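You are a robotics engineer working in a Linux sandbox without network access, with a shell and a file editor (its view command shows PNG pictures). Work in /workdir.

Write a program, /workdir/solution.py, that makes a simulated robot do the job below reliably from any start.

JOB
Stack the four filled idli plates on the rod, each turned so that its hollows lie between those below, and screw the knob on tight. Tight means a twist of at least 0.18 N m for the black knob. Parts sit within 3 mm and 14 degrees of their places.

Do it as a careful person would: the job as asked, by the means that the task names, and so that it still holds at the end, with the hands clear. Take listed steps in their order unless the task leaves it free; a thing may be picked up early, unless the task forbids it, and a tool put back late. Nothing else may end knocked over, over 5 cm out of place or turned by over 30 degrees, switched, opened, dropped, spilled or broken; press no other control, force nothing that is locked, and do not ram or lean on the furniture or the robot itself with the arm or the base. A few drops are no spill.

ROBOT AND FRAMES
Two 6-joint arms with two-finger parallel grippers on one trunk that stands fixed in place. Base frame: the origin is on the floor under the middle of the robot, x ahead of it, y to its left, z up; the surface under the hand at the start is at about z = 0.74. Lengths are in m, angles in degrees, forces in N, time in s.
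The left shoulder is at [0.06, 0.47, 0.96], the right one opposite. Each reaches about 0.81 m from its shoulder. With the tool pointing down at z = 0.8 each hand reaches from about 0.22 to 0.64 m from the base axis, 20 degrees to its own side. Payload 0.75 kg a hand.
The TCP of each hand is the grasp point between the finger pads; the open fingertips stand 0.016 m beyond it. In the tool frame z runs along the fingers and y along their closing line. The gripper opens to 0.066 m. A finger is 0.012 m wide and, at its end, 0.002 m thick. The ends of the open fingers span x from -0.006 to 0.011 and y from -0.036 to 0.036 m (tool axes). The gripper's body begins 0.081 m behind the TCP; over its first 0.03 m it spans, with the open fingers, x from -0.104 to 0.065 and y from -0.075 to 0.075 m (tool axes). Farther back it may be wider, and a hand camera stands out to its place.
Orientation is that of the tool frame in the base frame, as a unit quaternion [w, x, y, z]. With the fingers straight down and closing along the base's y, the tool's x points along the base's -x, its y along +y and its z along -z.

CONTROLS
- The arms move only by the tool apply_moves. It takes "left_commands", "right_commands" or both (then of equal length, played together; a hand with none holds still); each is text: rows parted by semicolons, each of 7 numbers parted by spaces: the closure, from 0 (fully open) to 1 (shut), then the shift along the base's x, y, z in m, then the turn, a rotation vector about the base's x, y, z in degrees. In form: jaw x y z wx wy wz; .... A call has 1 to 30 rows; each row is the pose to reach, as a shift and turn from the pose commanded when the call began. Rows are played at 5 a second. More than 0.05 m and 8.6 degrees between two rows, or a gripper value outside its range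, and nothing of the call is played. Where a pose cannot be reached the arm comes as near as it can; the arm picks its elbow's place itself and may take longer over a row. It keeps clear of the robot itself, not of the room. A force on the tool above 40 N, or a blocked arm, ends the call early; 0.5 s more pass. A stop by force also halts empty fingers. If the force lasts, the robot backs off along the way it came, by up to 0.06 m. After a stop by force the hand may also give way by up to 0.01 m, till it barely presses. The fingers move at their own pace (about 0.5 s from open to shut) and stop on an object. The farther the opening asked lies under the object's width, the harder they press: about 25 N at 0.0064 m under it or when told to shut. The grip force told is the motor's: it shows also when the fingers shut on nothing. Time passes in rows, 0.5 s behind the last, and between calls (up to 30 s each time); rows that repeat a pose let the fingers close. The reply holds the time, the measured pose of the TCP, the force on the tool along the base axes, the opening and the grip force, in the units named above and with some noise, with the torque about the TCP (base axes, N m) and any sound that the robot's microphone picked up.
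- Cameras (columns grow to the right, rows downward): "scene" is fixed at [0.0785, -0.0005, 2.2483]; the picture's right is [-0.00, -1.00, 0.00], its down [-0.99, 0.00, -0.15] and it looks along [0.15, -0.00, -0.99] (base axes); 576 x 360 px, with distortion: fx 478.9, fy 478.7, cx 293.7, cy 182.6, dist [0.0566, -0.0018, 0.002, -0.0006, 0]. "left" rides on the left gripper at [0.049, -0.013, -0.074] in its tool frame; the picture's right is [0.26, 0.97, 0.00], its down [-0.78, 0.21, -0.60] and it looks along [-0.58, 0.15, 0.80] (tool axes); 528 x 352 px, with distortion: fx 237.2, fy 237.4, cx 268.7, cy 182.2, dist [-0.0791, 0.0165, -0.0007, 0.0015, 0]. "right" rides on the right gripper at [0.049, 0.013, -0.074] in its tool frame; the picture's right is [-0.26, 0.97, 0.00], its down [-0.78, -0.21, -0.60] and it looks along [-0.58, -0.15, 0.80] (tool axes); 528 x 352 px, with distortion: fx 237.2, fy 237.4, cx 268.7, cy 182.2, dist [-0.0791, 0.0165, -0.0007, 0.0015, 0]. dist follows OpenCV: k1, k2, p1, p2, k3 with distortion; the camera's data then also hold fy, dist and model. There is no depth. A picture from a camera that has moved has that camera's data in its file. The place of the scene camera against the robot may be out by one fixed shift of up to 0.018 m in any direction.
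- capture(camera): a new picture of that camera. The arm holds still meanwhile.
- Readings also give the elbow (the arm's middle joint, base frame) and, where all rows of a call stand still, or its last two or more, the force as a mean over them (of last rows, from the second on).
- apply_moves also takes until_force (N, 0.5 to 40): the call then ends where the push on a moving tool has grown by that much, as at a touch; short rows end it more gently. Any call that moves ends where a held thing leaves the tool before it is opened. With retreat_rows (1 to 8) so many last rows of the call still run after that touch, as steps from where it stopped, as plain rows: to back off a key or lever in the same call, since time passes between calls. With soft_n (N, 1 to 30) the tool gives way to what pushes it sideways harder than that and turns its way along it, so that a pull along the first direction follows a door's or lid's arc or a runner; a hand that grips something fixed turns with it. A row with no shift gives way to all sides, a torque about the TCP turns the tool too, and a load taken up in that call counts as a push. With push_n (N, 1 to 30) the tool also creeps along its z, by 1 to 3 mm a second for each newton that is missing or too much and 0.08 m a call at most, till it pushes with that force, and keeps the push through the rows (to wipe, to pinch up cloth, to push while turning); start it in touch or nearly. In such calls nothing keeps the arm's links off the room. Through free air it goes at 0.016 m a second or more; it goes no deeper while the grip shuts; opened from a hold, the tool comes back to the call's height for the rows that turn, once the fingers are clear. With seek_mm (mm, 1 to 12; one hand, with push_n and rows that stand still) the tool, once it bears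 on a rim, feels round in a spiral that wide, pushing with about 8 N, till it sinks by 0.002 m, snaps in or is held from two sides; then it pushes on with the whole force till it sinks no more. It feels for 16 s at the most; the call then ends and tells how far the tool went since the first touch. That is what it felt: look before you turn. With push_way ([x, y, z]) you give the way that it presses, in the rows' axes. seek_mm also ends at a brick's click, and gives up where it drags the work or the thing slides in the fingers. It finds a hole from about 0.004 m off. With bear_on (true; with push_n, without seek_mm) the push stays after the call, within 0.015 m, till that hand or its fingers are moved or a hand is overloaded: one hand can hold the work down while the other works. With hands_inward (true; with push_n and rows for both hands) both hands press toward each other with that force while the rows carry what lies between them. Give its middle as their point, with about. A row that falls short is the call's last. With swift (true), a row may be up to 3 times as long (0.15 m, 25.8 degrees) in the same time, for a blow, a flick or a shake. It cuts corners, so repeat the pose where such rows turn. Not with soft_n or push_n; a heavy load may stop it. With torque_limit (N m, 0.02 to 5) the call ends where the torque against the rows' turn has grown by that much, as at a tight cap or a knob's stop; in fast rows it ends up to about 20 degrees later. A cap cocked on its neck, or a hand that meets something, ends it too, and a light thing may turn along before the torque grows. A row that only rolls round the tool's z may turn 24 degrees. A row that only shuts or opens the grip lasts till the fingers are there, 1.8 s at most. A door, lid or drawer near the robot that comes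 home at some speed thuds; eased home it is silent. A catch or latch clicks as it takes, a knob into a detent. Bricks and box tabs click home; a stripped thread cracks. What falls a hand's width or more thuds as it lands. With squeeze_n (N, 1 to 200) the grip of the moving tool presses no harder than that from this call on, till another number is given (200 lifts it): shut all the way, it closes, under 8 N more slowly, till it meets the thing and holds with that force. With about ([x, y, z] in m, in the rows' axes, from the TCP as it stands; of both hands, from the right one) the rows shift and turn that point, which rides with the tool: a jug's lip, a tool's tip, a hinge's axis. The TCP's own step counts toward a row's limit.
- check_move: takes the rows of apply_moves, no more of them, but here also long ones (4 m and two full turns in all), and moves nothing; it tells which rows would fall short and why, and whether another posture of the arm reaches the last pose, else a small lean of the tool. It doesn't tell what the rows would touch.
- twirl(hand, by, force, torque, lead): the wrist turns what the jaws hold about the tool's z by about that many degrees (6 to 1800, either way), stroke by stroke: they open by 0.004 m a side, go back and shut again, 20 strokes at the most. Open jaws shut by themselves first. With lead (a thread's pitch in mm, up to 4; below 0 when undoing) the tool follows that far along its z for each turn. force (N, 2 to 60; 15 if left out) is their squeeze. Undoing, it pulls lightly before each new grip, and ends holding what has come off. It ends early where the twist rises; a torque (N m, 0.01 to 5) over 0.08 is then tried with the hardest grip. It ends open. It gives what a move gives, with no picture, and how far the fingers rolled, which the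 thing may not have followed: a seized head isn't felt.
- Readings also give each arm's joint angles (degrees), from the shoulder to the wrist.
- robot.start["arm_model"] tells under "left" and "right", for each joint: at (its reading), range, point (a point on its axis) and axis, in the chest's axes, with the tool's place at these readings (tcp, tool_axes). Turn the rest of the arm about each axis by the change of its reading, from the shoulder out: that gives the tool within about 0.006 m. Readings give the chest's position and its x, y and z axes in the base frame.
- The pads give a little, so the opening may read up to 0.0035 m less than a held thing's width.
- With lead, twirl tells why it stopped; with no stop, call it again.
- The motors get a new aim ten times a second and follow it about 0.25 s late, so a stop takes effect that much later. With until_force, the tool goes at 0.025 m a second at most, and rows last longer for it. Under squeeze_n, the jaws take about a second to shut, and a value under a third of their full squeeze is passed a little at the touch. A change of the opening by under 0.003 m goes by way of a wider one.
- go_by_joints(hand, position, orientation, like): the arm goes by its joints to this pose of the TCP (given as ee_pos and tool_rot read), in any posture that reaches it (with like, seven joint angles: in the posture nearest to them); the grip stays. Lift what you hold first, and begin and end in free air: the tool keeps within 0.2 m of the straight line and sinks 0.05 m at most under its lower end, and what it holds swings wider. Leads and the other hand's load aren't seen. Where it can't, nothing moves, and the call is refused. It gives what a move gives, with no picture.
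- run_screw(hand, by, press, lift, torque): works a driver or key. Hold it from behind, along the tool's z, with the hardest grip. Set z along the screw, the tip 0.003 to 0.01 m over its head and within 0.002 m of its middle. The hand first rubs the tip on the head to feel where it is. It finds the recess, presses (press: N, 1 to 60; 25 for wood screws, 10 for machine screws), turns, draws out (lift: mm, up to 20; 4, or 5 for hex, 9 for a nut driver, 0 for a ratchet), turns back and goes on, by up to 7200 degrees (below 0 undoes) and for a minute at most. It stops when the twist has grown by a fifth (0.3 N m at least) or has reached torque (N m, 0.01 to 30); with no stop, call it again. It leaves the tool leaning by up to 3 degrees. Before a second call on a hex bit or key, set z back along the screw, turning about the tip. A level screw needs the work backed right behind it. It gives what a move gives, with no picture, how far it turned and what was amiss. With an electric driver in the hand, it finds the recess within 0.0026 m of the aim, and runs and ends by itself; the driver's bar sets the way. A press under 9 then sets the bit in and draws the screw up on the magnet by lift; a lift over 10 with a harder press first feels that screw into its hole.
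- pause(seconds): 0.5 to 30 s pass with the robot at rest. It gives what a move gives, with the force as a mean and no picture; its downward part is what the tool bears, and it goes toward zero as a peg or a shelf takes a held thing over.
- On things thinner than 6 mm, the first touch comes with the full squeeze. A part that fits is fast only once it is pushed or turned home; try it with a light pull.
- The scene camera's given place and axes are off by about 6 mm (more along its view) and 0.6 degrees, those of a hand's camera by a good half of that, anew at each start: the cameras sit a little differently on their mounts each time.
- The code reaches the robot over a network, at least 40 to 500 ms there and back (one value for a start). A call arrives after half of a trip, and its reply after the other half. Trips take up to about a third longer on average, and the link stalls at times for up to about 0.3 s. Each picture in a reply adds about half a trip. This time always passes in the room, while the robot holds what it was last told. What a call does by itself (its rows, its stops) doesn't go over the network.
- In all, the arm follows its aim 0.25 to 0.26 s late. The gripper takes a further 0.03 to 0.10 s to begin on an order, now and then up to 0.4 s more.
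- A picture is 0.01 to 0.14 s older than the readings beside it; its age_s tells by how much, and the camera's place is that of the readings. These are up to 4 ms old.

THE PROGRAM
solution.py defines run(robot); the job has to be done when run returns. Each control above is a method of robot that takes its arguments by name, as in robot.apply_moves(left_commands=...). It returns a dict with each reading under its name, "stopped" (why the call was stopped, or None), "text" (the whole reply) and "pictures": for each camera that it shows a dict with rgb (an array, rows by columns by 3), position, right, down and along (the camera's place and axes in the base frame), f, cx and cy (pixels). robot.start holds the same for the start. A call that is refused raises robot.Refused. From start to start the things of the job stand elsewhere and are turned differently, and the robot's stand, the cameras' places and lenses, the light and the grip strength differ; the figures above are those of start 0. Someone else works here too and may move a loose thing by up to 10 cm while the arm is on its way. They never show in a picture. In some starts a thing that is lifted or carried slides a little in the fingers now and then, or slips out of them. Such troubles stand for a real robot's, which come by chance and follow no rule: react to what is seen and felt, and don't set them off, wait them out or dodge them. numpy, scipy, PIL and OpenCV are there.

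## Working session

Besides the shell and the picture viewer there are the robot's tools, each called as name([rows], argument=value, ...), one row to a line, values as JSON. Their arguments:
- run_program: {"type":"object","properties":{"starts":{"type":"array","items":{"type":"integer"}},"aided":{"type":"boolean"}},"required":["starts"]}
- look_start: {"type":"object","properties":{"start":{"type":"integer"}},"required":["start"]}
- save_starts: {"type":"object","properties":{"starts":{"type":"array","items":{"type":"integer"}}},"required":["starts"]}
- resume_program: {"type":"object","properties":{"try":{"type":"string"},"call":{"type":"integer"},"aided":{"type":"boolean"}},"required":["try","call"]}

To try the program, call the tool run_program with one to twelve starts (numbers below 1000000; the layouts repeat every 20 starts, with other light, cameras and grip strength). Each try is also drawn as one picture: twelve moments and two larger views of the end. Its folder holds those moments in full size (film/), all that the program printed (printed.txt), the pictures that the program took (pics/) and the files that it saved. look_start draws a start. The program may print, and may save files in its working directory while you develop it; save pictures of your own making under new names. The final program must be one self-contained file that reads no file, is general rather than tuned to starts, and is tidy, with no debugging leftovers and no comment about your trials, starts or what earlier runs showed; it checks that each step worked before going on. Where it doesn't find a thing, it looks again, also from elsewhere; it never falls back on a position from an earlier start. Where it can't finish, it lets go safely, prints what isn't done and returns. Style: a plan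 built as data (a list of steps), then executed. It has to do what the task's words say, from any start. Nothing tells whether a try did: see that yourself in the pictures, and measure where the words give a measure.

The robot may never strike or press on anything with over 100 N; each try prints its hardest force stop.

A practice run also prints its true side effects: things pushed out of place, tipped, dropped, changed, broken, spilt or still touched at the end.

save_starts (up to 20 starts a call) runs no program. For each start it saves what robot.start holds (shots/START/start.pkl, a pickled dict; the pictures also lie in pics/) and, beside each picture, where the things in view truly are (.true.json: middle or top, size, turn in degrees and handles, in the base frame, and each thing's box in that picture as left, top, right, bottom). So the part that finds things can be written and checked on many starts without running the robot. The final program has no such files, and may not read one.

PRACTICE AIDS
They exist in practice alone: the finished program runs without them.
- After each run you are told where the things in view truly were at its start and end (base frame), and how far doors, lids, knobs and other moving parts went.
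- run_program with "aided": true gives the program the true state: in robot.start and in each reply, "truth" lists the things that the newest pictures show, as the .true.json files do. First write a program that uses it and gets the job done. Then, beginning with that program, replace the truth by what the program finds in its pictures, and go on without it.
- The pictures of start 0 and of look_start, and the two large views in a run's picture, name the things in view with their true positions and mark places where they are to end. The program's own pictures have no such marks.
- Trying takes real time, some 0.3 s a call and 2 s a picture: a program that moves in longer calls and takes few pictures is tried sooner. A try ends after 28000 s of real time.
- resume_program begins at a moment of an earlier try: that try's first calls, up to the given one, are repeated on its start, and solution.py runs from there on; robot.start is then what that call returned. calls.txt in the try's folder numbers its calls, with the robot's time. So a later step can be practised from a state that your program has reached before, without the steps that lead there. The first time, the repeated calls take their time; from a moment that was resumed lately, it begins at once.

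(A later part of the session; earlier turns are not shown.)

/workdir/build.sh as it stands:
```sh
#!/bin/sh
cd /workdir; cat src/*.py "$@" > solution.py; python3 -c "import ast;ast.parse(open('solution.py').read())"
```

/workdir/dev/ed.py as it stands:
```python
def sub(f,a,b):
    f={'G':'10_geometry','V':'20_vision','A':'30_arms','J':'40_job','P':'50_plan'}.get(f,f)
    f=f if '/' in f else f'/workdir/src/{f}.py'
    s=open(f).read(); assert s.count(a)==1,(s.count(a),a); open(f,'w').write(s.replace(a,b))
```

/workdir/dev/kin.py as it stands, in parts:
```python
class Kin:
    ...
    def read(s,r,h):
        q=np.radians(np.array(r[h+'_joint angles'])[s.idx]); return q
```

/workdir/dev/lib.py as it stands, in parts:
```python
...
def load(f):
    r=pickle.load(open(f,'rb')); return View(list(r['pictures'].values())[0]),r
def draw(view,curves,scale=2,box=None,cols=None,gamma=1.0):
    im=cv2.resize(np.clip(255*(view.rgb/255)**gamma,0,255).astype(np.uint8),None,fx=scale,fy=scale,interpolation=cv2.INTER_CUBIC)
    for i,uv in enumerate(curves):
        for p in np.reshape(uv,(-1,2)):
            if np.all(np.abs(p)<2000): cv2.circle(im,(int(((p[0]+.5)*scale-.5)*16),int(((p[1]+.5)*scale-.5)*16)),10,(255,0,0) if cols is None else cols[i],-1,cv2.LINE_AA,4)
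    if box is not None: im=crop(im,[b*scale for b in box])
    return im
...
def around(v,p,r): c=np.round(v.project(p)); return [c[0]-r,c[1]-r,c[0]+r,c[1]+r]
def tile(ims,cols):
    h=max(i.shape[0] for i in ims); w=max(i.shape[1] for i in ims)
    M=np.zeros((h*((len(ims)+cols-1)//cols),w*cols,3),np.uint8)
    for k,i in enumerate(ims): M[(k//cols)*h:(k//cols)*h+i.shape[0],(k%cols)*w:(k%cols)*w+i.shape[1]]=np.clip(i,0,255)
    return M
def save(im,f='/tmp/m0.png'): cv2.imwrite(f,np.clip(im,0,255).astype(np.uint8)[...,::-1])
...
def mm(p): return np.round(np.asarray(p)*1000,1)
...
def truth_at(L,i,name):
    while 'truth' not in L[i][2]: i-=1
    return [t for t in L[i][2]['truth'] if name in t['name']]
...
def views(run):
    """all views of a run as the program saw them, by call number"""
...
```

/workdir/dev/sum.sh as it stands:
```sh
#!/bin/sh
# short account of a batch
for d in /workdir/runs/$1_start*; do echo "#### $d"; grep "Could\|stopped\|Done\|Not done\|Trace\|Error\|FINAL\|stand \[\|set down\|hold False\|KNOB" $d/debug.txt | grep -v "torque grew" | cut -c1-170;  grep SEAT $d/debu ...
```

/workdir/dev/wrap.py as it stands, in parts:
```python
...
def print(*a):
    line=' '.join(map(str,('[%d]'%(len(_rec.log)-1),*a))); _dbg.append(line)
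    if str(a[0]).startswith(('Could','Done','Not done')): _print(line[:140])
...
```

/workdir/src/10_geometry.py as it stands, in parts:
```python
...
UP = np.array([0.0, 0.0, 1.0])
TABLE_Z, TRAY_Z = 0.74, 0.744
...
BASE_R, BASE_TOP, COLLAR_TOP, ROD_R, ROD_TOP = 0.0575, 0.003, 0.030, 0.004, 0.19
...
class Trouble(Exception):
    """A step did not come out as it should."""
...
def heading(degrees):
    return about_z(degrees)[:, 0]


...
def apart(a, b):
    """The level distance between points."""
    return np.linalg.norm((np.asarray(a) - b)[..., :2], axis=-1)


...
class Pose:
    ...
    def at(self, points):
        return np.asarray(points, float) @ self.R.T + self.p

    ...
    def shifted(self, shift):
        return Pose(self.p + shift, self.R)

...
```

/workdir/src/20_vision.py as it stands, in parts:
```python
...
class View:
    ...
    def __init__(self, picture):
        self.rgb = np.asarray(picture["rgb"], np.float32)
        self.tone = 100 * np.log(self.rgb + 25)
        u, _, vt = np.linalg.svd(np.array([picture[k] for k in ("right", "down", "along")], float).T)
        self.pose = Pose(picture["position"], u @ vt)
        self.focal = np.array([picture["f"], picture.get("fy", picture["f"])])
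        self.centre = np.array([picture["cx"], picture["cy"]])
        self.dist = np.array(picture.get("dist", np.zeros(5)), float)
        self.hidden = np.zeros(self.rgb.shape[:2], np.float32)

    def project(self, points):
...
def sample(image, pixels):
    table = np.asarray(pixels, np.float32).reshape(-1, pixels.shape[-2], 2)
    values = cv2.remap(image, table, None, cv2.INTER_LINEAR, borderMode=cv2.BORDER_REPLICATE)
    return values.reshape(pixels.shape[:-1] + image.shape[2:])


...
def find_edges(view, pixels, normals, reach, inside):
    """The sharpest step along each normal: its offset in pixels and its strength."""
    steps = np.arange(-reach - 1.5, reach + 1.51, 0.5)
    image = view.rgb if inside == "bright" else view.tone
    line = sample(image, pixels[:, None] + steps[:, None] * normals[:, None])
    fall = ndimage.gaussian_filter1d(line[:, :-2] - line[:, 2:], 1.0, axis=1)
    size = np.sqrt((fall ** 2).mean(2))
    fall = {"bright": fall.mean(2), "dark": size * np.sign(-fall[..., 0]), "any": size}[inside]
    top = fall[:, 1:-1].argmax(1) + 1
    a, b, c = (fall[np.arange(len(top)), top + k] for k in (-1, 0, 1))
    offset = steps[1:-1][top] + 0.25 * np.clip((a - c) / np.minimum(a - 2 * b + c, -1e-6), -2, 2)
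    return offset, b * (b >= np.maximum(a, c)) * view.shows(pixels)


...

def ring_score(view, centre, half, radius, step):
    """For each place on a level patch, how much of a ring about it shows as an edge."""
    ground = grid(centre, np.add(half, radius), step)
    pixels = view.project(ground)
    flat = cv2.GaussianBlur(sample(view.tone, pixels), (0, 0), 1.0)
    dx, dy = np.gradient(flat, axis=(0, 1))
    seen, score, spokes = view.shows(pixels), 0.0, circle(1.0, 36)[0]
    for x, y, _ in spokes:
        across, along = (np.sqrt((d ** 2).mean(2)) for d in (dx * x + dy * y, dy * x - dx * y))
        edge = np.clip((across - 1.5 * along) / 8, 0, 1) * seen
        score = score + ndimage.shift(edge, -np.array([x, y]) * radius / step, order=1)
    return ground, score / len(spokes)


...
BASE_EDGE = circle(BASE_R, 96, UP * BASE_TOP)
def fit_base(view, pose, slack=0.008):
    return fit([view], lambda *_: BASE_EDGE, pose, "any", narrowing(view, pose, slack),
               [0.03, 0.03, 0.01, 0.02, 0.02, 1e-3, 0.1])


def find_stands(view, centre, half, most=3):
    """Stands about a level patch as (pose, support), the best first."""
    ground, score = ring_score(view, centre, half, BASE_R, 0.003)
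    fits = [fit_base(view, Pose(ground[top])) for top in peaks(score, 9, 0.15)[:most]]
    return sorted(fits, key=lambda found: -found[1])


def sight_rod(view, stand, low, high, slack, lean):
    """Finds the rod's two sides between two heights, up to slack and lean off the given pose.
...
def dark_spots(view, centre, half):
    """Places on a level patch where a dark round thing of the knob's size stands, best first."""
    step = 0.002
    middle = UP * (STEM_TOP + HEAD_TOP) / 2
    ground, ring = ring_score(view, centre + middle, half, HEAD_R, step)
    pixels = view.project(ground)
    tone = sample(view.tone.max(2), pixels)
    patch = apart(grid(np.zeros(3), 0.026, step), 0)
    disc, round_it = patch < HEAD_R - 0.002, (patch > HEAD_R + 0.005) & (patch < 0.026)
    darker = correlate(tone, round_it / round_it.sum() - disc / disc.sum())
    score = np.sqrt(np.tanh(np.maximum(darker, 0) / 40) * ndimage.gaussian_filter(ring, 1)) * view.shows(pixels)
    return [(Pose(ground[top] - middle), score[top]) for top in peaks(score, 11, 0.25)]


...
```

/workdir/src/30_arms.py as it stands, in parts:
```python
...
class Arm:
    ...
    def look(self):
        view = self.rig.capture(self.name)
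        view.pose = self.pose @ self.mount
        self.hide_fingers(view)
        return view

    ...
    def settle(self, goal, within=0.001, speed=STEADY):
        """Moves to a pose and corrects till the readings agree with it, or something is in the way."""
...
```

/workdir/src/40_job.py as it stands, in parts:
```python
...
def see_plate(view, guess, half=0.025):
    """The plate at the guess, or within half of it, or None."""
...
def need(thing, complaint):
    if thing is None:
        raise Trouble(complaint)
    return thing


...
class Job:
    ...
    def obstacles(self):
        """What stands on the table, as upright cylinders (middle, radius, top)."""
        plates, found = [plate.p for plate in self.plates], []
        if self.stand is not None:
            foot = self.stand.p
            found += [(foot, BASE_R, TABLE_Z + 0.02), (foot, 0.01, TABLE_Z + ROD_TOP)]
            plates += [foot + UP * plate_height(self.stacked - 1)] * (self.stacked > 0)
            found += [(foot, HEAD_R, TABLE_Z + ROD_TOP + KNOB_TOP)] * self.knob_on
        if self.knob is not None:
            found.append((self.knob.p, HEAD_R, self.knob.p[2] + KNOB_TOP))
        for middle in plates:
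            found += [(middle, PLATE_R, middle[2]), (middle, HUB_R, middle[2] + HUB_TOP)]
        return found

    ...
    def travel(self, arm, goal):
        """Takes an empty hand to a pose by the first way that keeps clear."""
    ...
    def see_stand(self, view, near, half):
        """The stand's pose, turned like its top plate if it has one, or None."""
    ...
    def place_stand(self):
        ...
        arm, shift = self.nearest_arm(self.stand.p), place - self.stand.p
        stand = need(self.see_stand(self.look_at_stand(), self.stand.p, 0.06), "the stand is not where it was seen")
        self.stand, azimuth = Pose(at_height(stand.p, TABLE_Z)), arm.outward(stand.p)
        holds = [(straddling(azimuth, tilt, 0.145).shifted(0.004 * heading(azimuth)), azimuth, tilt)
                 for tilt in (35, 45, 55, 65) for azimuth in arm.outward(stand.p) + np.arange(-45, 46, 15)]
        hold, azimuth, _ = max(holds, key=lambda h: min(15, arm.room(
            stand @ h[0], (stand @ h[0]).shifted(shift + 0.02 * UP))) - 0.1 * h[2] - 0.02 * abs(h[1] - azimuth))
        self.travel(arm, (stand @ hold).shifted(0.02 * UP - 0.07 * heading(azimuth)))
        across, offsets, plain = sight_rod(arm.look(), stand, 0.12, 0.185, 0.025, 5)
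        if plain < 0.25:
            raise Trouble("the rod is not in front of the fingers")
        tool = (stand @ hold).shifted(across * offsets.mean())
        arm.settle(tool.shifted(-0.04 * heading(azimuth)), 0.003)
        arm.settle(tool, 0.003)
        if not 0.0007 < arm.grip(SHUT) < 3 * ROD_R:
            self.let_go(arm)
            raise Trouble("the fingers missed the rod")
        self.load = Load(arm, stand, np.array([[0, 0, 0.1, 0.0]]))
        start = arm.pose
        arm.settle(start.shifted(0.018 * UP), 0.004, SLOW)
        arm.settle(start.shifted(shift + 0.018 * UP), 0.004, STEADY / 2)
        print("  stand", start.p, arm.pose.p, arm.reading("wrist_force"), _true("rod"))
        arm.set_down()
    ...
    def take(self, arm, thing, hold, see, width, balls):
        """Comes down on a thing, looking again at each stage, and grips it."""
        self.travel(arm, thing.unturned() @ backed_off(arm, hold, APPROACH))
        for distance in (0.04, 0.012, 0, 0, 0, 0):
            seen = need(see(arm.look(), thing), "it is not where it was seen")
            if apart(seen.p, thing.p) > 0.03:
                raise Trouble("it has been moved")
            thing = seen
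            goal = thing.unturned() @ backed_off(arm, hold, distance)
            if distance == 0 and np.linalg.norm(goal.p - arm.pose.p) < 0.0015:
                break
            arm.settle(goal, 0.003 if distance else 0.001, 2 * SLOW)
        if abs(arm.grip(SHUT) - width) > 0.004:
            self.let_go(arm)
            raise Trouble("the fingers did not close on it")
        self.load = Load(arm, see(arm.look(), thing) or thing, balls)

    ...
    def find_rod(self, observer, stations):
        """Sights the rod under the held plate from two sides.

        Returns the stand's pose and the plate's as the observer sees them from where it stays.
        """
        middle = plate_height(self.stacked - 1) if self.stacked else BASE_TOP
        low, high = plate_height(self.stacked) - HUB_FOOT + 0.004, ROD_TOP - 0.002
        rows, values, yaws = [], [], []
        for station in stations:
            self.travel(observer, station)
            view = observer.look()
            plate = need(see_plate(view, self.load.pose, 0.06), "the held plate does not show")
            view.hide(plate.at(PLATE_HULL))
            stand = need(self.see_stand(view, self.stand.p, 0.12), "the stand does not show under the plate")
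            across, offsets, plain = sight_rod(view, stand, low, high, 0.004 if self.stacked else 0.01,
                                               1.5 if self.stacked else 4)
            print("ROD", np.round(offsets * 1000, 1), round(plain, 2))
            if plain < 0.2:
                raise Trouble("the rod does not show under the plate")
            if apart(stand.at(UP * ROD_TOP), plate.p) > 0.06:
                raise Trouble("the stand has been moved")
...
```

View /tmp/m0.png

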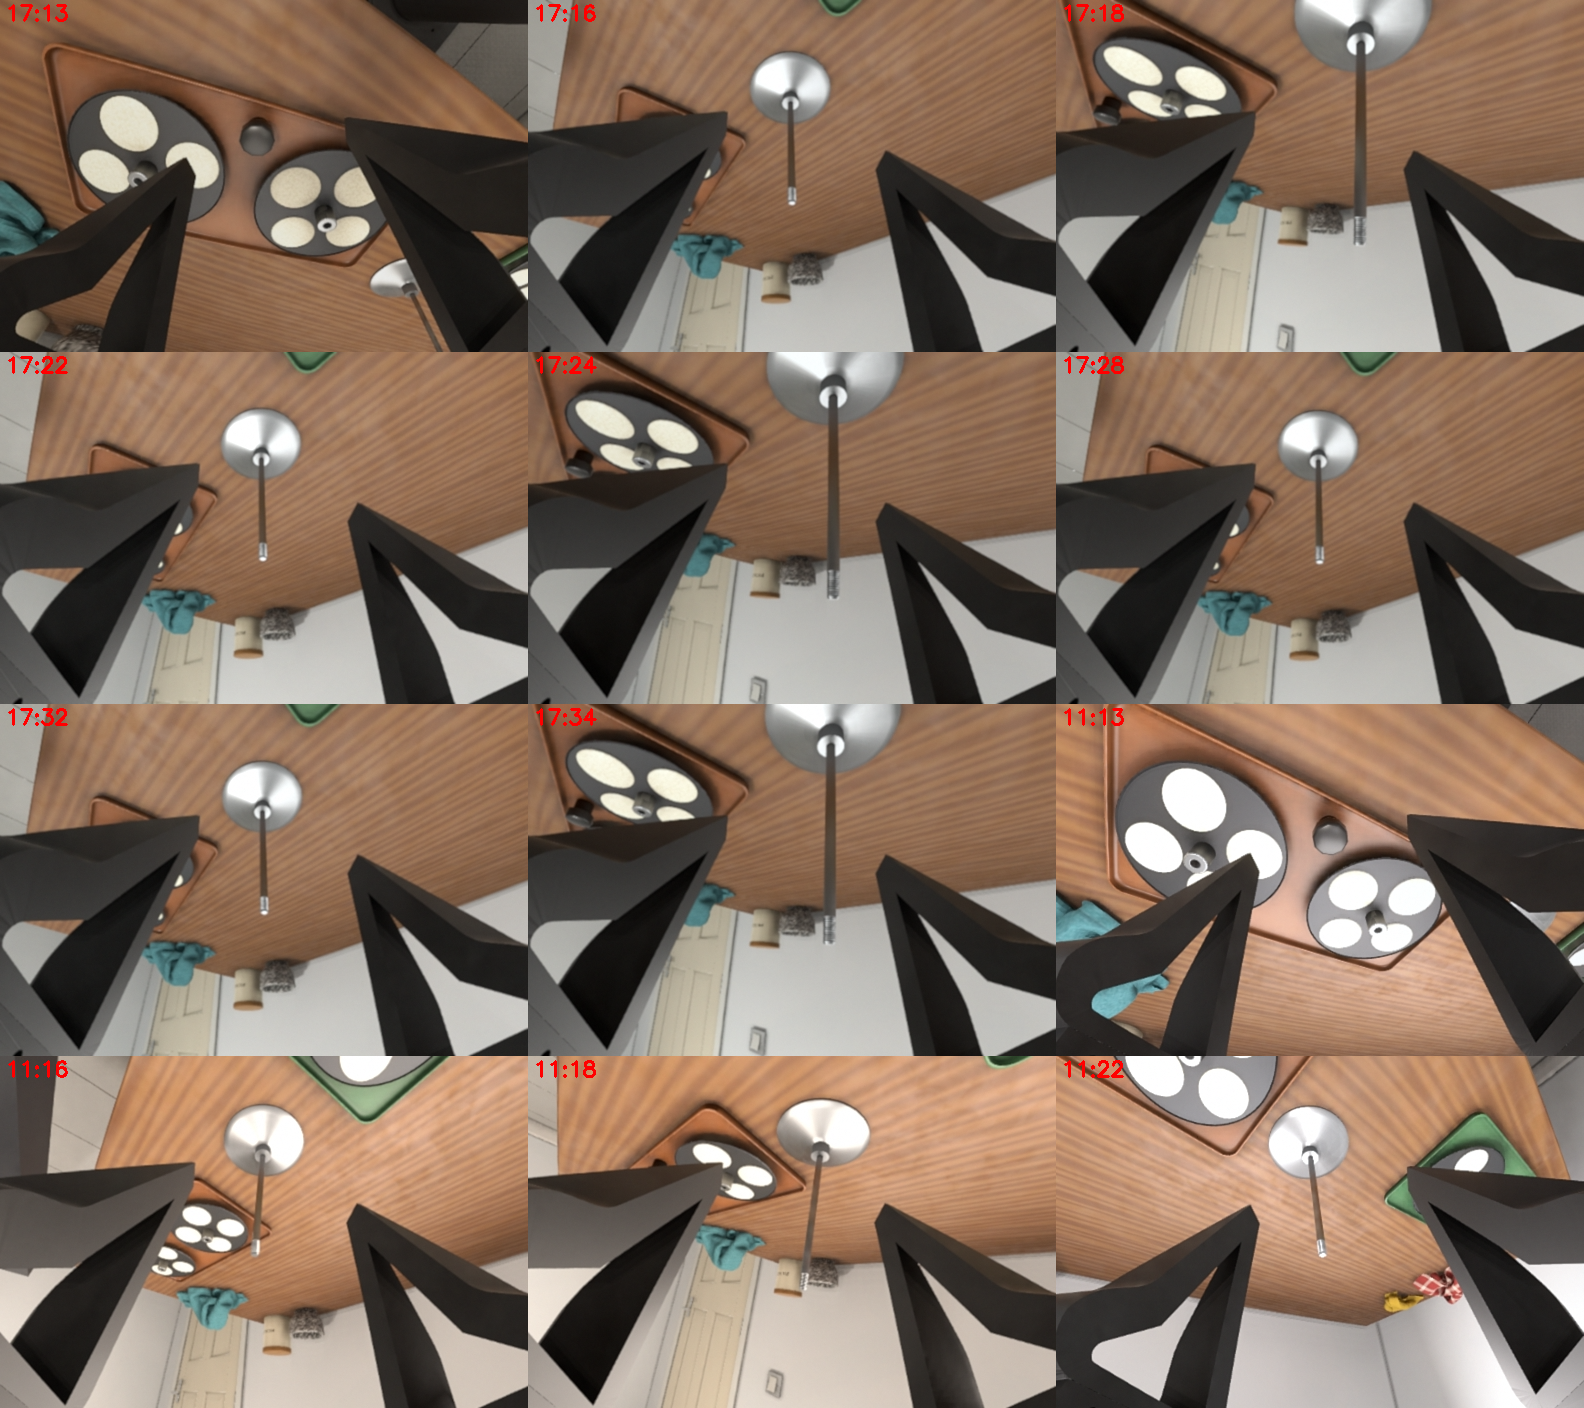

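```bash
cd /workdir; cat > /tmp/e1.py <<'EOF'
exec(open('/workdir/dev/ed.py').read())
sub('V','''        self.tone = 100 * np.log(self.rgb + 25)
''','''        self.tone = 100 * np.log(self.rgb + 25)
        # Mostly colour and little brightness: it tells steel from the table in spite of glare.
        self.tint = 2 * self.tone - 1.85 * self.tone.mean(2, keepdims=True)
''')
sub('V','''    image = view.rgb if inside == "bright" else view.tone
''','''    image = {"bright": view.rgb, "dark": view.tone, "steel": view.tint}[inside]
''')
sub('V','''"any": size}[inside]''','''"steel": size}[inside]''')
sub('V','''BASE_EDGE, pose, "any",''','''BASE_EDGE, pose, "steel",''')
sub('V','''def ring_score(view, centre, half, radius, step):''','''def ring_score(view, image, centre, half, radius, step):''')
sub('V','''flat = cv2.GaussianBlur(sample(view.tone, pixels), (0, 0), 1.0)''','''flat = cv2.GaussianBlur(sample(image, pixels), (0, 0), 1.0)''')
sub('V','''ring_score(view, centre, half, BASE_R, 0.003)''','''ring_score(view, view.tint, centre, half, BASE_R, 0.003)''')
sub('V','''ring_score(view, centre + middle,''','''ring_score(view, view.tone, centre + middle,''')
EOF
python3 /tmp/e1.py
cat > /tmp/t12.py <<'EOF'
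exec(open('/workdir/dev/lib.py').read())
ims=[]
for run,pairs in (('020_start17',[(16,18),(22,24),(32,34)]),('020_start11',[(22,24)])):
    L,V,job=views(run)
    for a,b in pairs:
        t=np.array(truth_at(L,a,'rod')[0]['centre']); t[2]=TABLE_Z
        st,s=find_stands(V[a],t,0.06)[0]
        st2,s2=find_stands(V[b],st.p,0.03)[0]
        print(run,a,st.p,round(s,2),st2.p,round(s2,2))
        for S in (st,st2):
          for lo in (0.12,0.04):
            ac,off,pl=sight_rod(V[b],S,lo,0.185,0.025,5); print('   ',lo,mm(off),round(pl,2))
        ims.append(draw(V[a],[V[a].project(st.at(BASE_EDGE[0]))],3,around(V[a],st.p,70)))
        ims.append(draw(V[b],[V[b].project(st2.at(BASE_EDGE[0]))],2,around(V[b],st2.p,105)))
save(tile(ims[:12],4))
EOF
python3 /tmp/t12.py
```

```text
020_start17 16 [0.47 0.01 0.75] 0.8 [0.47 0.03 0.75] 0.73
    0.12 [26.9 22.4] 0.24
    0.04 [21.3 28.9] 0.47
    0.12 [13.4 19. ] 0.33
    0.04 [ 6.5 19.1] 0.41
020_start17 22 [0.47 0.01 0.75] 0.83 [0.47 0.03 0.75] 0.73
    0.12 [26.2 23.9] 0.25
    0.04 [21.4 28.4] 0.47
    0.12 [12.6 18.2] 0.34
    0.04 [ 5.8 18.2] 0.41
020_start17 32 [0.47 0.01 0.75] 0.76 [0.47 0.03 0.75] 0.71
    0.12 [24.7 25.6] 0.32
    0.04 [20.1 27.7] 0.47
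    0.12 [13.6 19.3] 0.32
    0.04 [ 6.6 19.3] 0.39
020_start11 22 [ 0.49 -0.07  0.74] 0.98 [ 0.49 -0.06  0.74] 0.9
    0.12 [5.4 5.7] 0.54
    0.04 [4.8 5.7] 0.55
    0.12 [1.9 2.9] 0.54
    0.04 [0.8 2.8] 0.56
```

```bash
cd /workdir; cat > /tmp/e2.py <<'EOF'
exec(open('/workdir/dev/ed.py').read())
sub('J','''        across, offsets, plain = sight_rod(arm.look(), stand, 0.12, 0.185, 0.025, 5)
        if plain < 0.25:
            raise Trouble("the rod is not in front of the fingers")
        tool = (stand @ hold).shifted(across * offsets.mean())
        arm.settle(tool.shifted(-0.04 * heading(azimuth)), 0.003)
        arm.settle(tool, 0.003)
''','''        for distance, slack in ((0.04, 0.04), (0, 0.02)):
            view = arm.look()
            if distance:
                stand = self.see_stand(view, stand.p, 0.04) or stand
            across, offsets, plain = sight_rod(view, stand, 0.06, 0.18, slack, 8)
            print("  rod", np.round(stand.p, 3), np.round(offsets * 1000, 1), round(plain, 2))
            if plain < 0.25:
                raise Trouble("the rod is not in front of the fingers")
            stand = stand.shifted(across * np.average(offsets, weights=(1, 3)))
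            arm.settle((stand @ hold).shifted(-distance * heading(azimuth)), 0.003)
''')
sub('J','''(foot, 0.01, TABLE_Z + ROD_TOP)]''','''(foot, 0.025, TABLE_Z + ROD_TOP)]''')
sub('J','''        for distance in (0.04, 0.012, 0, 0, 0, 0):
            seen = need(see(arm.look(), thing), "it is not where it was seen")
            if apart(seen.p, thing.p) > 0.03:
''','''        for distance in (0.04, 0.012, 0, 0, 0, 0):
            doubt = 0.055 if distance > 0.02 else 0.03
            seen = need(see(arm.look(), thing, doubt), "it is not where it was seen")
            if apart(seen.p, thing.p) > doubt:
''')
sub('J','''            self.travel(observer, station)
            view = observer.look()
            plate = need(see_plate(view, self.load.pose, 0.06), "the held plate does not show")
            view.hide''','''            for rise in (0, 0.035):
                self.travel(observer, station.shifted(rise * UP))
                view = observer.look()
                plate = see_plate(view, self.load.pose, 0.06)
                if plate is not None:
                    break
            else:
                raise Trouble("the held plate does not show")
            view.hide''')
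EOF
python3 /tmp/e2.py
for d in runs/018* runs/019* runs/020*; do f=$d/debug.txt; [ -f $f ] || f=$d/printed.txt; echo "## $d"; grep -h "==\|  hold\|Could" $f | awk '/==/{s=$0;next} /hold/{ l=$0; gsub(/[\[\]]/," ",l); split(l,a," "); d=sqrt(a[4]^2+a[5]^2+a[6]^2); if(d>2.5) print s" :: "$0; next} {print s" :: "$0}' | cut -c1-150 | head -8; done
```

```text
## runs/018_start0
[13] == bring the stand within reach 27.8 :: [34] Could not bring the stand within reach: the left arm was stopped: stopped in row 5 (left hand): the 
[175] == stack plate 3 252.7 :: [190] Could not stack plate 3: the right arm was stopped: stopped in row 7 (right hand): the held thing left the tool;
[195] == stack plate 3 284.8 :: [209]   hold True [0.  0.  4.9] [ 0.6 -0.   0.6] 0.0201
[195] == stack plate 3 284.8 :: [213]   hold True [ 0.  -0.   4.9] [0.6 0.  0.6] 0.02
[195] == stack plate 3 284.8 :: [215]   hold True [0.  0.  4.9] [0.7 0.1 0.6] 0.02
[252] == stack plate 4 358.3 :: [268] Could not stack plate 4: the right arm was stopped: stopped in row 12 (right hand): the held thing left the tool
[335] == set the knob on the rod 475.9 :: [392] Could not set the knob on the rod: the knob does not show on the rod.
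## runs/018_start1
[13] == bring the stand within reach 33.7 :: [18] Could not bring the stand within reach: the rod is not in front of the fingers.
[308] == set the knob on the rod 564.9 :: [382] Could not set the knob on the rod: the knob does not show on the rod.
## runs/018_start2
## runs/019_start10
[202] == stack plate 3 282.2 :: [232] Could not stack plate 3: the right arm was stopped: stopped in row 7 (right hand): the held thing left the tool;
## runs/019_start3
[37] == stack plate 1 82.4 :: [60] Could not stack plate 1: the held plate does not show.
[72] == stack plate 1 161.6 :: [94] Could not stack plate 1: it slipped out of the fingers.
[99] == stack plate 1 213.8 :: [123] Could not stack plate 1: the held plate does not show.
[135] == stack plate 1 292.6 :: [158] Could not stack plate 1: the held plate does not show.
[171] == stack plate 1 372.1 :: [198] Could not stack plate 1: the held plate does not show.
## runs/019_start5
## runs/019_start6
[13] == bring the stand within reach 26.9 :: [26] Could not bring the stand within reach: the fingers missed the rod.
[28] == bring the stand within reach 52.8 :: [39] Could not bring the stand within reach: the fingers missed the rod.
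[41] == bring the stand within reach 75.4 :: [45] Could not bring the stand within reach: the rod is not in front of the fingers.
[300] == stack plate 4 408.9 :: [328]   hold True [-1.4  0.4 14.3] [7.7 0.4 8.2] 0.0201
[300] == stack plate 4 408.9 :: [328] Could not stack plate 4: it has slid too far in the fingers.
[300] == stack plate 4 408.9 :: [330] Could not start afresh: the right arm was stopped: stopped in row 13 (right hand): the held thing left the tool;
## runs/019_start7
[34] == stack plate 1 73.9 :: [57]   hold True [-1.  -2.2  4.5] [-7.9 -0.1 -6.9] 0.02
[128] == stack plate 2 199.4 :: [151]   hold True [0.  0.  3.4] [-2.2  0.1 -3.2] 0.0212
[190] == stack plate 3 296.8 :: [212]   hold True [0.2 0.1 8.9] [ 0.5 -1.7  0.5] 0.02
[190] == stack plate 3 296.8 :: [212] Could not stack plate 3: it has slid too far in the fingers.
## runs/019_start8
## runs/020_start11
[13] == bring the stand within reach 27.6 :: [18] Could not bring the stand within reach: the rod is not in front of the fingers.
[100] == stack plate 2 160.5 :: [129]   hold True [-0.1  0.1  4.7] [1.3 0.3 1. ] 0.0203
## runs/020_start12
## runs/020_start13
## runs/020_start14
[36] == stack plate 1 70.0 :: [40] Could not stack plate 1: it has been moved.
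[42] == stack plate 1 86.9 :: [46] Could not stack plate 1: it has been moved.
[48] == stack plate 1 102.8 :: [52] Could not stack plate 1: it has been moved.
[54] == stack plate 1 118.4 :: [58] Could not stack plate 1: it has been moved.
[60] == stack plate 1 134.7 :: [64] Could not stack plate 1: it has been moved.
[66] == stack plate 1 151.2 :: [70] Could not stack plate 1: it has been moved.
[72] == stack plate 1 167.4 :: [76] Could not stack plate 1: it has been moved.
[78] == stack plate 1 182.8 :: [82] Could not stack plate 1: it has been moved.
## runs/020_start15
## runs/020_start16
[304] == set the knob on the rod 438.8 :: [328]   hold True [ 1.2 -1.5 -2.1] [-0.6  0.1 -2.1] 0.0304
## runs/020_start17
[13] == bring the stand within reach 28.1 :: [18] Could not bring the stand within reach: the rod is not in front of the fingers.
[20] == bring the stand within reach 41.7 :: [24] Could not bring the stand within reach: the rod is not in front of the fingers.
[26] == bring the stand within reach 53.3 :: [28] Could not bring the stand within reach: the stand is not where it was seen.
[30] == bring the stand within reach 62.4 :: [34] Could not bring the stand within reach: the rod is not in front of the fingers.
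[36] == bring the stand within reach 74.2 :: [38] Could not bring the stand within reach: the stand is not where it was seen.
[40] == bring the stand within reach 83.2 :: [42] Could not bring the stand within reach: the stand is not where it was seen.
[44] == bring the stand within reach 91.6 :: [48] Could not bring the stand within reach: the rod is not in front of the fingers.
[50] == bring the stand within reach 102.5 :: [52] Could not bring the stand within reach: the stand is not where it was seen.
## runs/020_start3
[39] == stack plate 1 82.9 :: [62] Could not stack plate 1: the held plate does not show.
```

```bash
cd /workdir; ./build.sh dev/wrap.py
```

```text
(no output)
```

run_program(starts=[14,17,18,19,4,9], aided=true)

```text
start 14: the program ran to its end; ended at 876 s after 541 calls; force stops 0; side effects: none; picture: runs/021_start14/film.png
truly, at the start (base frame, m): idli stand rod middle [0.473, -0.064, 0.835], turned -64.0 degrees; idli plate middle [0.344, 0.362, 0.762], turned 101.0 degrees; idli plate middle [0.347, 0.162, 0.762], turned 123.0 degrees; idli plate middle [0.359, -0.289, 0.762], turned 145.0 degrees; idli plate middle [0.33, -0.487, 0.762], turned 103.0 degrees; black knob middle [0.274, -0.378, 0.76], turned 82.0 degrees; long brown tray middle [0.345, -0.388, 0.746], turned -98.0 degrees; long green tray middle [0.346, 0.262, 0.746], turned -89.0 degrees
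truly, at the end (base frame, m): idli stand rod middle [0.359, -0.051, 0.835], turned -87.0 degrees; idli plate middle [0.358, -0.051, 0.824], turned 23.0 degrees; idli plate middle [0.359, -0.051, 0.788], turned 159.0 degrees; idli plate middle [0.358, -0.051, 0.86], turned 68.0 degrees; idli plate middle [0.358, -0.051, 0.896], turned -158.0 degrees; black knob middle [0.359, -0.051, 0.93], turned -23.0 degrees; long green tray middle [0.346, 0.262, 0.746], turned -89.0 degrees; long brown tray middle [0.345, -0.388, 0.746], turned -98.0 degrees
[26] Could not bring the stand within reach: the right arm was stopped: stopped in row 12 (right hand): the held thing left the tool; the co
[332] Could not set the knob on the rod: the right arm finds no way to carry it to the rod.
[336] Could not set the knob on the rod: the right arm finds no way to carry it to the rod.
[541] Done: the plates are stacked and the knob is tight.

start 17: the program ran to its end; ended at 749 s after 485 calls; force stops 0; side effects: none; picture: runs/021_start17/film.png
truly, at the start (base frame, m): idli stand rod middle [0.489, 0.025, 0.835], turned -86.0 degrees; idli plate middle [0.379, 0.429, 0.762], turned 96.0 degrees; idli plate middle [0.366, 0.23, 0.762], turned 118.0 degrees; idli plate middle [0.415, -0.197, 0.762], turned 163.0 degrees; idli plate middle [0.451, -0.394, 0.762], turned 121.0 degrees; black knob middle [0.362, -0.309, 0.76], turned 100.0 degrees; long brown tray middle [0.433, -0.296, 0.746], turned -80.0 degrees; long green tray middle [0.373, 0.33, 0.746], turned -94.0 degrees
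truly, at the end (base frame, m): idli stand rod middle [0.351, 0.044, 0.835], turned -122.0 degrees; idli plate middle [0.351, 0.043, 0.824], turned -19.0 degrees; idli plate middle [0.351, 0.043, 0.788], turned 116.0 degrees; idli plate middle [0.351, 0.043, 0.86], turned -154.0 degrees; idli plate middle [0.351, 0.043, 0.896], turned 71.0 degrees; black knob middle [0.351, 0.044, 0.93], turned 109.0 degrees; long green tray middle [0.373, 0.33, 0.746], turned -94.0 degrees; long brown tray middle [0.433, -0.296, 0.746], turned -80.0 degrees
[322] Could not set the knob on the rod: it has been moved.
[485] Done: the plates are stacked and the knob is tight.

start 18: the program ran to its end; ended at 817 s after 473 calls; force stops 0; side effects: none; picture: runs/021_start18/film.png
truly, at the start (base frame, m): idli stand rod middle [0.388, 0.064, 0.835], turned -90.0 degrees; idli plate middle [0.339, 0.472, 0.762], turned 102.0 degrees; idli plate middle [0.345, 0.272, 0.762], turned 124.0 degrees; idli plate middle [0.434, -0.146, 0.762], turned 151.0 degrees; idli plate middle [0.428, -0.346, 0.762], turned 109.0 degrees; black knob middle [0.359, -0.244, 0.76], turned 88.0 degrees; long brown tray middle [0.431, -0.246, 0.746], turned -92.0 degrees; long green tray middle [0.342, 0.372, 0.746], turned -88.0 degrees
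truly, at the end (base frame, m): idli stand rod middle [0.357, 0.094, 0.835], turned -98.0 degrees; idli plate middle [0.356, 0.094, 0.824], turned 54.0 degrees; idli plate middle [0.357, 0.094, 0.788], turned -172.0 degrees; idli plate middle [0.356, 0.094, 0.86], turned -170.0 degrees; idli plate middle [0.356, 0.094, 0.896], turned -126.0 degrees; black knob middle [0.357, 0.094, 0.93], turned -3.0 degrees; long green tray middle [0.342, 0.372, 0.746], turned -88.0 degrees; long brown tray middle [0.431, -0.246, 0.746], turned -92.0 degrees
[35] Could not bring the stand within reach: the stand did not end up where it was put.
[473] Done: the plates are stacked and the knob is tight.

start 19: the program ran to its end; ended at 751 s after 494 calls; force stops 0; side effects: none; picture: runs/021_start19/film.png
truly, at the start (base frame, m): idli stand rod middle [0.484, 0.105, 0.835], turned -64.0 degrees; idli plate middle [0.378, 0.515, 0.762], turned 99.0 degrees; idli plate middle [0.375, 0.315, 0.762], turned 121.0 degrees; idli plate middle [0.47, -0.099, 0.762], turned 154.0 degrees; idli plate middle [0.472, -0.299, 0.762], turned 112.0 degrees; black knob middle [0.399, -0.199, 0.76], turned 91.0 degrees; long green tray middle [0.377, 0.415, 0.746], turned -91.0 degrees; long brown tray middle [0.471, -0.199, 0.746], turned -89.0 degrees
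truly, at the end (base frame, m): idli stand rod middle [0.374, 0.08, 0.835], turned 135.0 degrees; idli plate middle [0.375, 0.081, 0.824], turned -122.0 degrees; idli plate middle [0.374, 0.08, 0.788], turned -167.0 degrees; idli plate middle [0.375, 0.081, 0.86], turned -77.0 degrees; idli plate middle [0.375, 0.081, 0.896], turned -32.0 degrees; black knob middle [0.374, 0.08, 0.93], turned 149.0 degrees; long green tray middle [0.377, 0.415, 0.746], turned -91.0 degrees
[494] Done: the plates are stacked and the knob is tight.

start 4: the program ran to its end; ended at 780 s after 493 calls; force stops 0; side effects: none; picture: runs/021_start4/film.png
truly, at the start (base frame, m): idli stand rod middle [0.519, 0.038, 0.835], turned -97.0 degrees; idli plate middle [0.368, 0.448, 0.762], turned 103.0 degrees; idli plate middle [0.379, 0.249, 0.762], turned 125.0 degrees; idli plate middle [0.393, -0.171, 0.762], turned 156.0 degrees; idli plate middle [0.403, -0.37, 0.762], turned 114.0 degrees; black knob middle [0.326, -0.274, 0.76], turned 93.0 degrees; long brown tray middle [0.398, -0.271, 0.746], turned -87.0 degrees; long green tray middle [0.374, 0.349, 0.746], turned -87.0 degrees
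truly, at the end (base frame, m): idli stand rod middle [0.371, 0.058, 0.835], turned -126.0 degrees; idli plate middle [0.372, 0.057, 0.824], turned 65.0 degrees; idli plate middle [0.371, 0.057, 0.788], turned 110.0 degrees; idli plate middle [0.371, 0.057, 0.86], turned 110.0 degrees; idli plate middle [0.371, 0.057, 0.896], turned 65.0 degrees; black knob middle [0.371, 0.058, 0.93], turned -15.0 degrees; long green tray middle [0.374, 0.349, 0.746], turned -87.0 degrees; long brown tray middle [0.398, -0.271, 0.746], turned -87.0 degrees
[18] Could not bring the stand within reach: the rod is not in front of the fingers.
[493] Done: the plates are stacked and the knob is tight.

start 9: the program ran to its end; ended at 890 s after 465 calls; force stops 0; side effects: none; picture: runs/021_start9/film.png
truly, at the start (base frame, m): idli stand rod middle [0.469, -0.026, 0.835], turned -118.0 degrees; idli plate middle [0.372, 0.417, 0.762], turned 99.0 degrees; idli plate middle [0.368, 0.217, 0.762], turned 121.0 degrees; idli plate middle [0.443, -0.244, 0.762], turned 139.0 degrees; idli plate middle [0.394, -0.438, 0.762], turned 97.0 degrees; black knob middle [0.349, -0.324, 0.76], turned 76.0 degrees; long brown tray middle [0.418, -0.341, 0.746], turned -104.0 degrees; long green tray middle [0.37, 0.317, 0.746], turned -91.0 degrees
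truly, at the end (base frame, m): idli stand rod middle [0.342, -0.071, 0.835], turned -147.0 degrees; idli plate middle [0.342, -0.071, 0.824], turned 29.0 degrees; idli plate middle [0.343, -0.071, 0.788], turned 164.0 degrees; idli plate middle [0.342, -0.071, 0.86], turned 73.0 degrees; idli plate middle [0.342, -0.071, 0.896], turned 28.0 degrees; black knob middle [0.342, -0.071, 0.93], turned -17.0 degrees; long green tray middle [0.37, 0.317, 0.746], turned -91.0 degrees; long brown tray middle [0.418, -0.341, 0.746], turned -104.0 degrees
[465] Done: the plates are stacked and the knob is tight.
```

```bash
cd /workdir; ./dev/sum.sh 021 | cut -c1-200; grep -h "  rod " runs/021*/debug.txt
```

```text
#### /workdir/runs/021_start14
[26]   stopped: stopped in row 12 (right hand): the held thing left the tool; the commanded pose is now the measured one
[26] Could not bring the stand within reach: the right arm was stopped: stopped in row 12 (right hand): the held thing left the tool; the commanded pose is now the measur
[45]   stand [ 0.4535 -0.0724  0.9004] [ 0.3728 -0.0638  0.92  ] [-4.2, -6.2, -1.3] [([0.374, -0.048, 0.856], -63.0, 1)]
[47]   set down [ 0.3718 -0.0639  0.9026] [0.3, 1.7, 3.1]
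[47]   stand [([0.372, -0.048, 0.838], -63.0, 1)]
[332] Could not set the knob on the rod: the right arm finds no way to carry it to the rod.
[336] Could not set the knob on the rod: the right arm finds no way to carry it to the rod.
[407] KNOB 7.3 [([0.363, -0.048, 0.938], 35.0, 0)]
[540] FINAL 0.4 -1.5
[541] Done: the plates are stacked and the knob is tight.
 0 -1.5 1.5 -3.0
#### /workdir/runs/021_start17
[29]   stand [0.4878 0.0405 0.913 ] [0.3476 0.0653 0.9335] [-2.3, 3.8, 0.9] [([0.354, 0.05, 0.858], -87.0, 4)]
[31]   set down [0.3471 0.0655 0.9168] [1.4, -0.6, 3.4]
[31]   stand [([0.353, 0.051, 0.841], -88.0, 4)]
[322] Could not set the knob on the rod: it has been moved.
[372] KNOB 7.0 [([0.355, 0.043, 0.938], 177.0, 0)]
[484] FINAL -0.3 0.0
[485] Done: the plates are stacked and the knob is tight.
 0 -1.5 -1.5 1.5
#### /workdir/runs/021_start18
[28]   stand [0.4688 0.0638 0.9006] [0.4485 0.0851 0.9203] [5.5, -4.9, 0.1] [([0.448, 0.085, 0.855], -89.0, 1)]
[30]   set down [0.447  0.0879 0.9045] [2.4, -1.5, 2.4]
[30]   stand [([0.446, 0.088, 0.839], -88.0, 1)]
[35] Could not bring the stand within reach: the stand did not end up where it was put.
[50]   stand [0.452  0.092  0.8993] [0.3711 0.094  0.9203] [3.6, -4.4, 0.2] [([0.365, 0.088, 0.856], -88.0, 1)]
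[52]   set down [0.3705 0.0959 0.9057] [1.7, -2.6, 2.5]
[52]   stand [([0.364, 0.091, 0.841], -89.0, 1)]
[362] KNOB 7.3 [([0.361, 0.094, 0.938], 41.0, 0)]
[472] FINAL 0.4 0.0
[473] Done: the plates are stacked and the knob is tight.
 0 0.0 3.0 -1.5
#### /workdir/runs/021_start19
[29]   stand [0.484  0.1143 0.9004] [0.3909 0.091  0.9211] [2.7, -5.5, 0.5] [([0.388, 0.078, 0.857], -64.0, 1)]
[31]   set down [0.3891 0.0943 0.9063] [2.5, -2.7, 2.5]
[31]   stand [([0.385, 0.081, 0.842], -64.0, 1)]
[370] KNOB 7.4 [([0.375, 0.075, 0.938], 46.0, 0)]
[493] FINAL 0.1 0.0
[494] Done: the plates are stacked and the knob is tight.
 0 -1.5 1.5 1.5
#### /workdir/runs/021_start4
[18] Could not bring the stand within reach: the rod is not in front of the fingers.
[35]   stand [0.4611 0.0161 0.9015] [0.3757 0.0559 0.9231] [-3.8, 3.9, -0.6] [([0.374, 0.06, 0.857], -99.0, 1)]
[37]   set down [0.3755 0.057  0.9038] [1.3, -2.2, 2.0]
[37]   stand [([0.374, 0.062, 0.837], -99.0, 0)]
[376] KNOB 7.3 [([0.372, 0.058, 0.938], 47.0, 0)]
[492] FINAL -0.3 0.0
[493] Done: the plates are stacked and the knob is tight.
 0 -1.5 1.5 1.5
#### /workdir/runs/021_start9
[32]   stand [ 0.4686 -0.0378  0.9049] [ 0.3425 -0.0753  0.923 ] [-4.7, -7.6, -2.1] [([0.345, -0.066, 0.855], -117.0, 1)]
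[34]   set down [ 0.3432 -0.0757  0.9125] [0.7, 2.3, 2.8]
[34]   stand [([0.345, -0.066, 0.844], -118.0, 1)]
[352] KNOB 7.1 [([0.343, -0.066, 0.938], 44.0, 0)]
[464] FINAL 0.1 0.0
[465] Done: the plates are stacked and the knob is tight.
 0 -1.5 1.5 0.0
[17]   rod [ 0.465 -0.076  0.737] [-1.7 -3.9] 0.47
[21]   rod [ 0.467 -0.079  0.737] [ 1.6 -0.9] 0.41
[35]   rod [ 0.446 -0.071  0.738] [-2.  -4.8] 0.48
[38]   rod [ 0.448 -0.074  0.738] [ 1.9 -1.2] 0.41
[18]   rod [0.476 0.028 0.748] [ 6.4 15.9] 0.47
[22]   rod [0.485 0.038 0.747] [-4.8  4.5] 0.41
[18]   rod [0.462 0.068 0.736] [-0.1  0.6] 0.51
[22]   rod [0.462 0.069 0.736] [2.6 3.5] 0.43
[40]   rod [0.449 0.1   0.737] [-1.4 -3. ] 0.49
[43]   rod [0.448 0.097 0.737] [ 0.5 -1.1] 0.47
[18]   rod [0.479 0.119 0.735] [0.3 0.7] 0.54
[21]   rod [0.479 0.119 0.735] [1.5 1.6] 0.47
[18]   rod [0.522 0.048 0.738] [-45.1 -28.3] 0.05
[24]   rod [0.463 0.027 0.737] [-3.2 -7.6] 0.58
[27]   rod [0.458 0.022 0.737] [4.6 0.2] 0.54
[17]   rod [ 0.461 -0.031  0.74 ] [-2.9 -7. ] 0.53
[24]   rod [ 0.463 -0.037  0.739] [ 2.9 -1.2] 0.49
```

View /workdir/runs/021_start14/film.png

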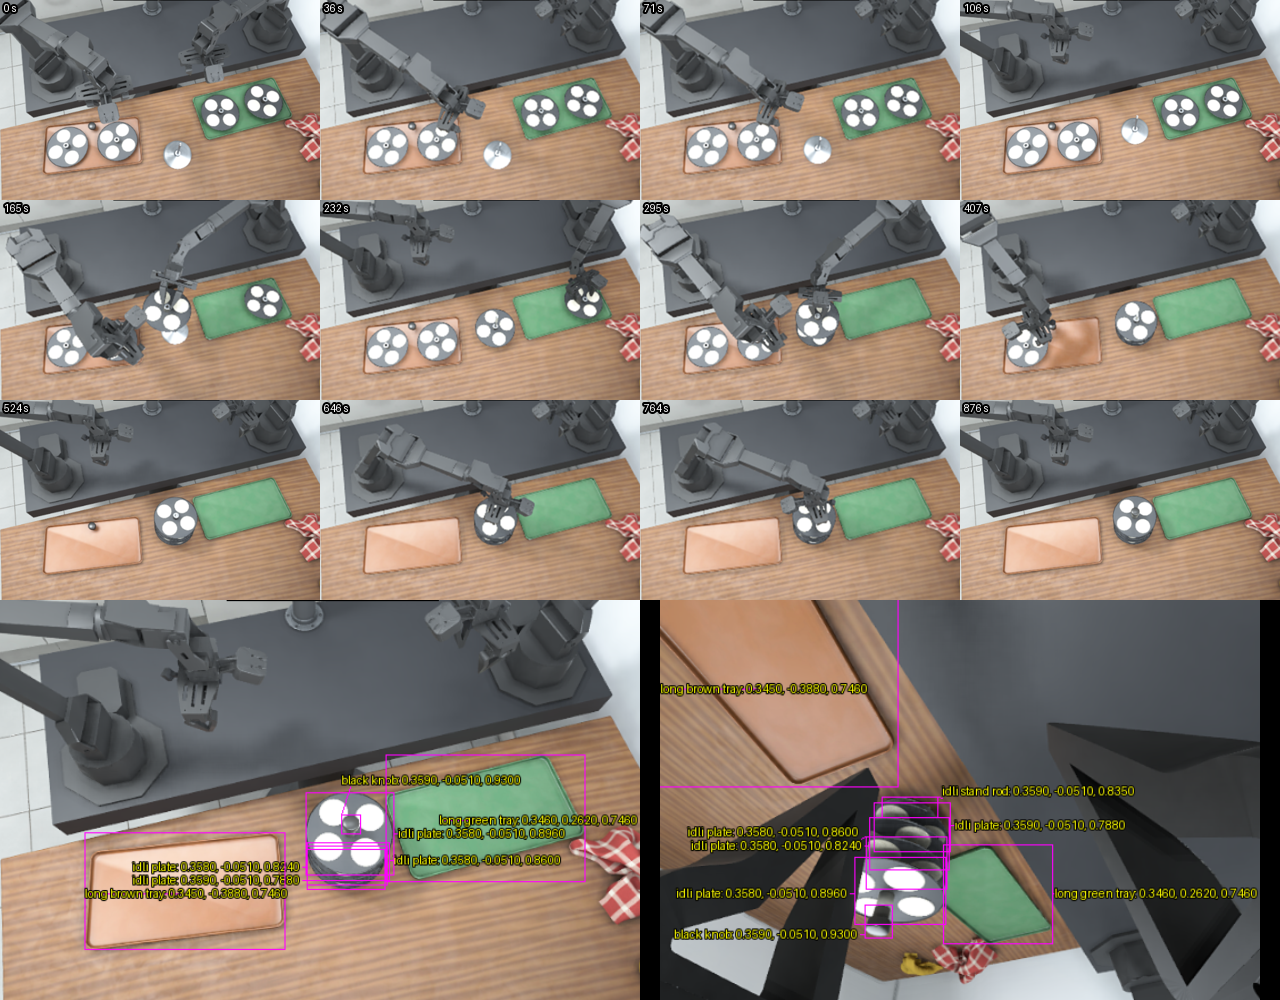

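```bash
cd /workdir; cat > /tmp/t13.py <<'EOF'
exec(open('/workdir/dev/lib.py').read())
import re
for d in sorted(glob.glob('/workdir/runs/01[89]_*')+glob.glob('/workdir/runs/02*')):
    L=pickle.load(open(d+'/log.pkl','rb')); last={}
    ev=[]
    # jumps of things while no gripper is shut
    shut=False
    for i,(n,kw,r) in enumerate(L):
        if 'left_opening' in r: 
            s=min(r['left_opening'],r['right_opening'])<0.06
            if s: shut=True
        if n in('capture','start') and 'truth' in r:
            now={}
            for t in r['truth']: now.setdefault(t['name'],[]).append(np.array(t['centre']))
            for k,v in now.items():
                if k in last and not shut and 'plate' not in k:
                    dd=np.linalg.norm(v[0]-last[k][0])
                    if dd>0.01: ev.append((i,k,last[k][0],v[0]))
                elif k in last and not shut and len(v)==len(last[k])==4:
                    for a in v:
                        if min(np.linalg.norm(a-b) for b in last[k])>0.01: ev.append((i,k,a))
            if shut: last={}
            last.update(now)
            shut=False if 's' not in dir() else s
    print(os.path.basename(d),ev)
EOF
python3 /tmp/t13.py; grep -A3 -B8 "has been moved" runs/021_start17/debug.txt | cut -c1-200
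```

```text
018_start0 []
018_start1 [(18, 'idli stand rod', array([0.46, 0.09, 0.83]), array([0.41, 0.05, 0.83]))]
018_start2 []
019_start10 []
019_start3 []
019_start5 []
019_start6 [(45, 'idli stand rod', array([0.47, 0.1 , 0.83]), array([0.55, 0.1 , 0.83]))]
019_start7 []
019_start8 []
020_start11 [(18, 'idli stand rod', array([ 0.42, -0.01,  0.83]), array([ 0.49, -0.06,  0.83]))]
020_start12 []
020_start13 []
020_start14 []
020_start15 []
020_start16 []
020_start17 []
020_start3 []
021_start14 []
021_start17 [(322, 'black knob', array([ 0.36, -0.31,  0.76]), array([ 0.37, -0.24,  0.76]))]
021_start18 [(18, 'idli stand rod', array([0.39, 0.06, 0.83]), array([0.47, 0.06, 0.83]))]
021_start19 []
021_start4 [(18, 'idli stand rod', array([0.52, 0.04, 0.83]), array([0.46, 0.02, 0.83]))]
021_start9 []
[296]   steer 57.0 [ 0.8 -1.6 54.7] [-0.6 -0.7 -0.1] [5.5, 11.7, -3.2]
[305]   steer 57.0 [-0.1  0.9 57.4] [0.1 0.1 0.1] [2.9, 6.6, 1.6]
[307]   steer 45.4 [ 0.4 -0.7 44.1] [ 0.1 -0.1 -0.2] [7.1, 13.0, 1.6]
[309]   steer 32.1 [-0.7 -0.9 31.5] [ 0.2 -0.1  0.2] [7.9, 15.2, 2.2]
[311]   steer 5.5 [-2.5 -2.4  9. ] [ 0.4 -0.3  0.2] [1.4, 1.8, -0.1]
[313]   steer 3.0 [-3.  -3.1 -0.6] [-0.6  0.1  0.1] [-6.5, -14.6, -3.7]
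[317] SEAT [0.3558 0.0302 0.9193] 1.5 [([0.355, 0.042, 0.824], 16.0), ([0.355, 0.042, 0.788], 151.0), ([0.356, 0.043, 0.86], -119.0), ([0.355, 0.042, 0.896], 106.0)]
[317] == set the knob on the rod 443.1
[322] Could not set the knob on the rod: it has been moved.
[324] == set the knob on the rod 459.9
[340]   hold True [-0.1  0.1  0. ] [-0.3  0.1 -0.7] 0.0302
[344]   hold True [-0.3  0.3  0.4] [ 0.1  0.1 -0.1] 0.0302
```

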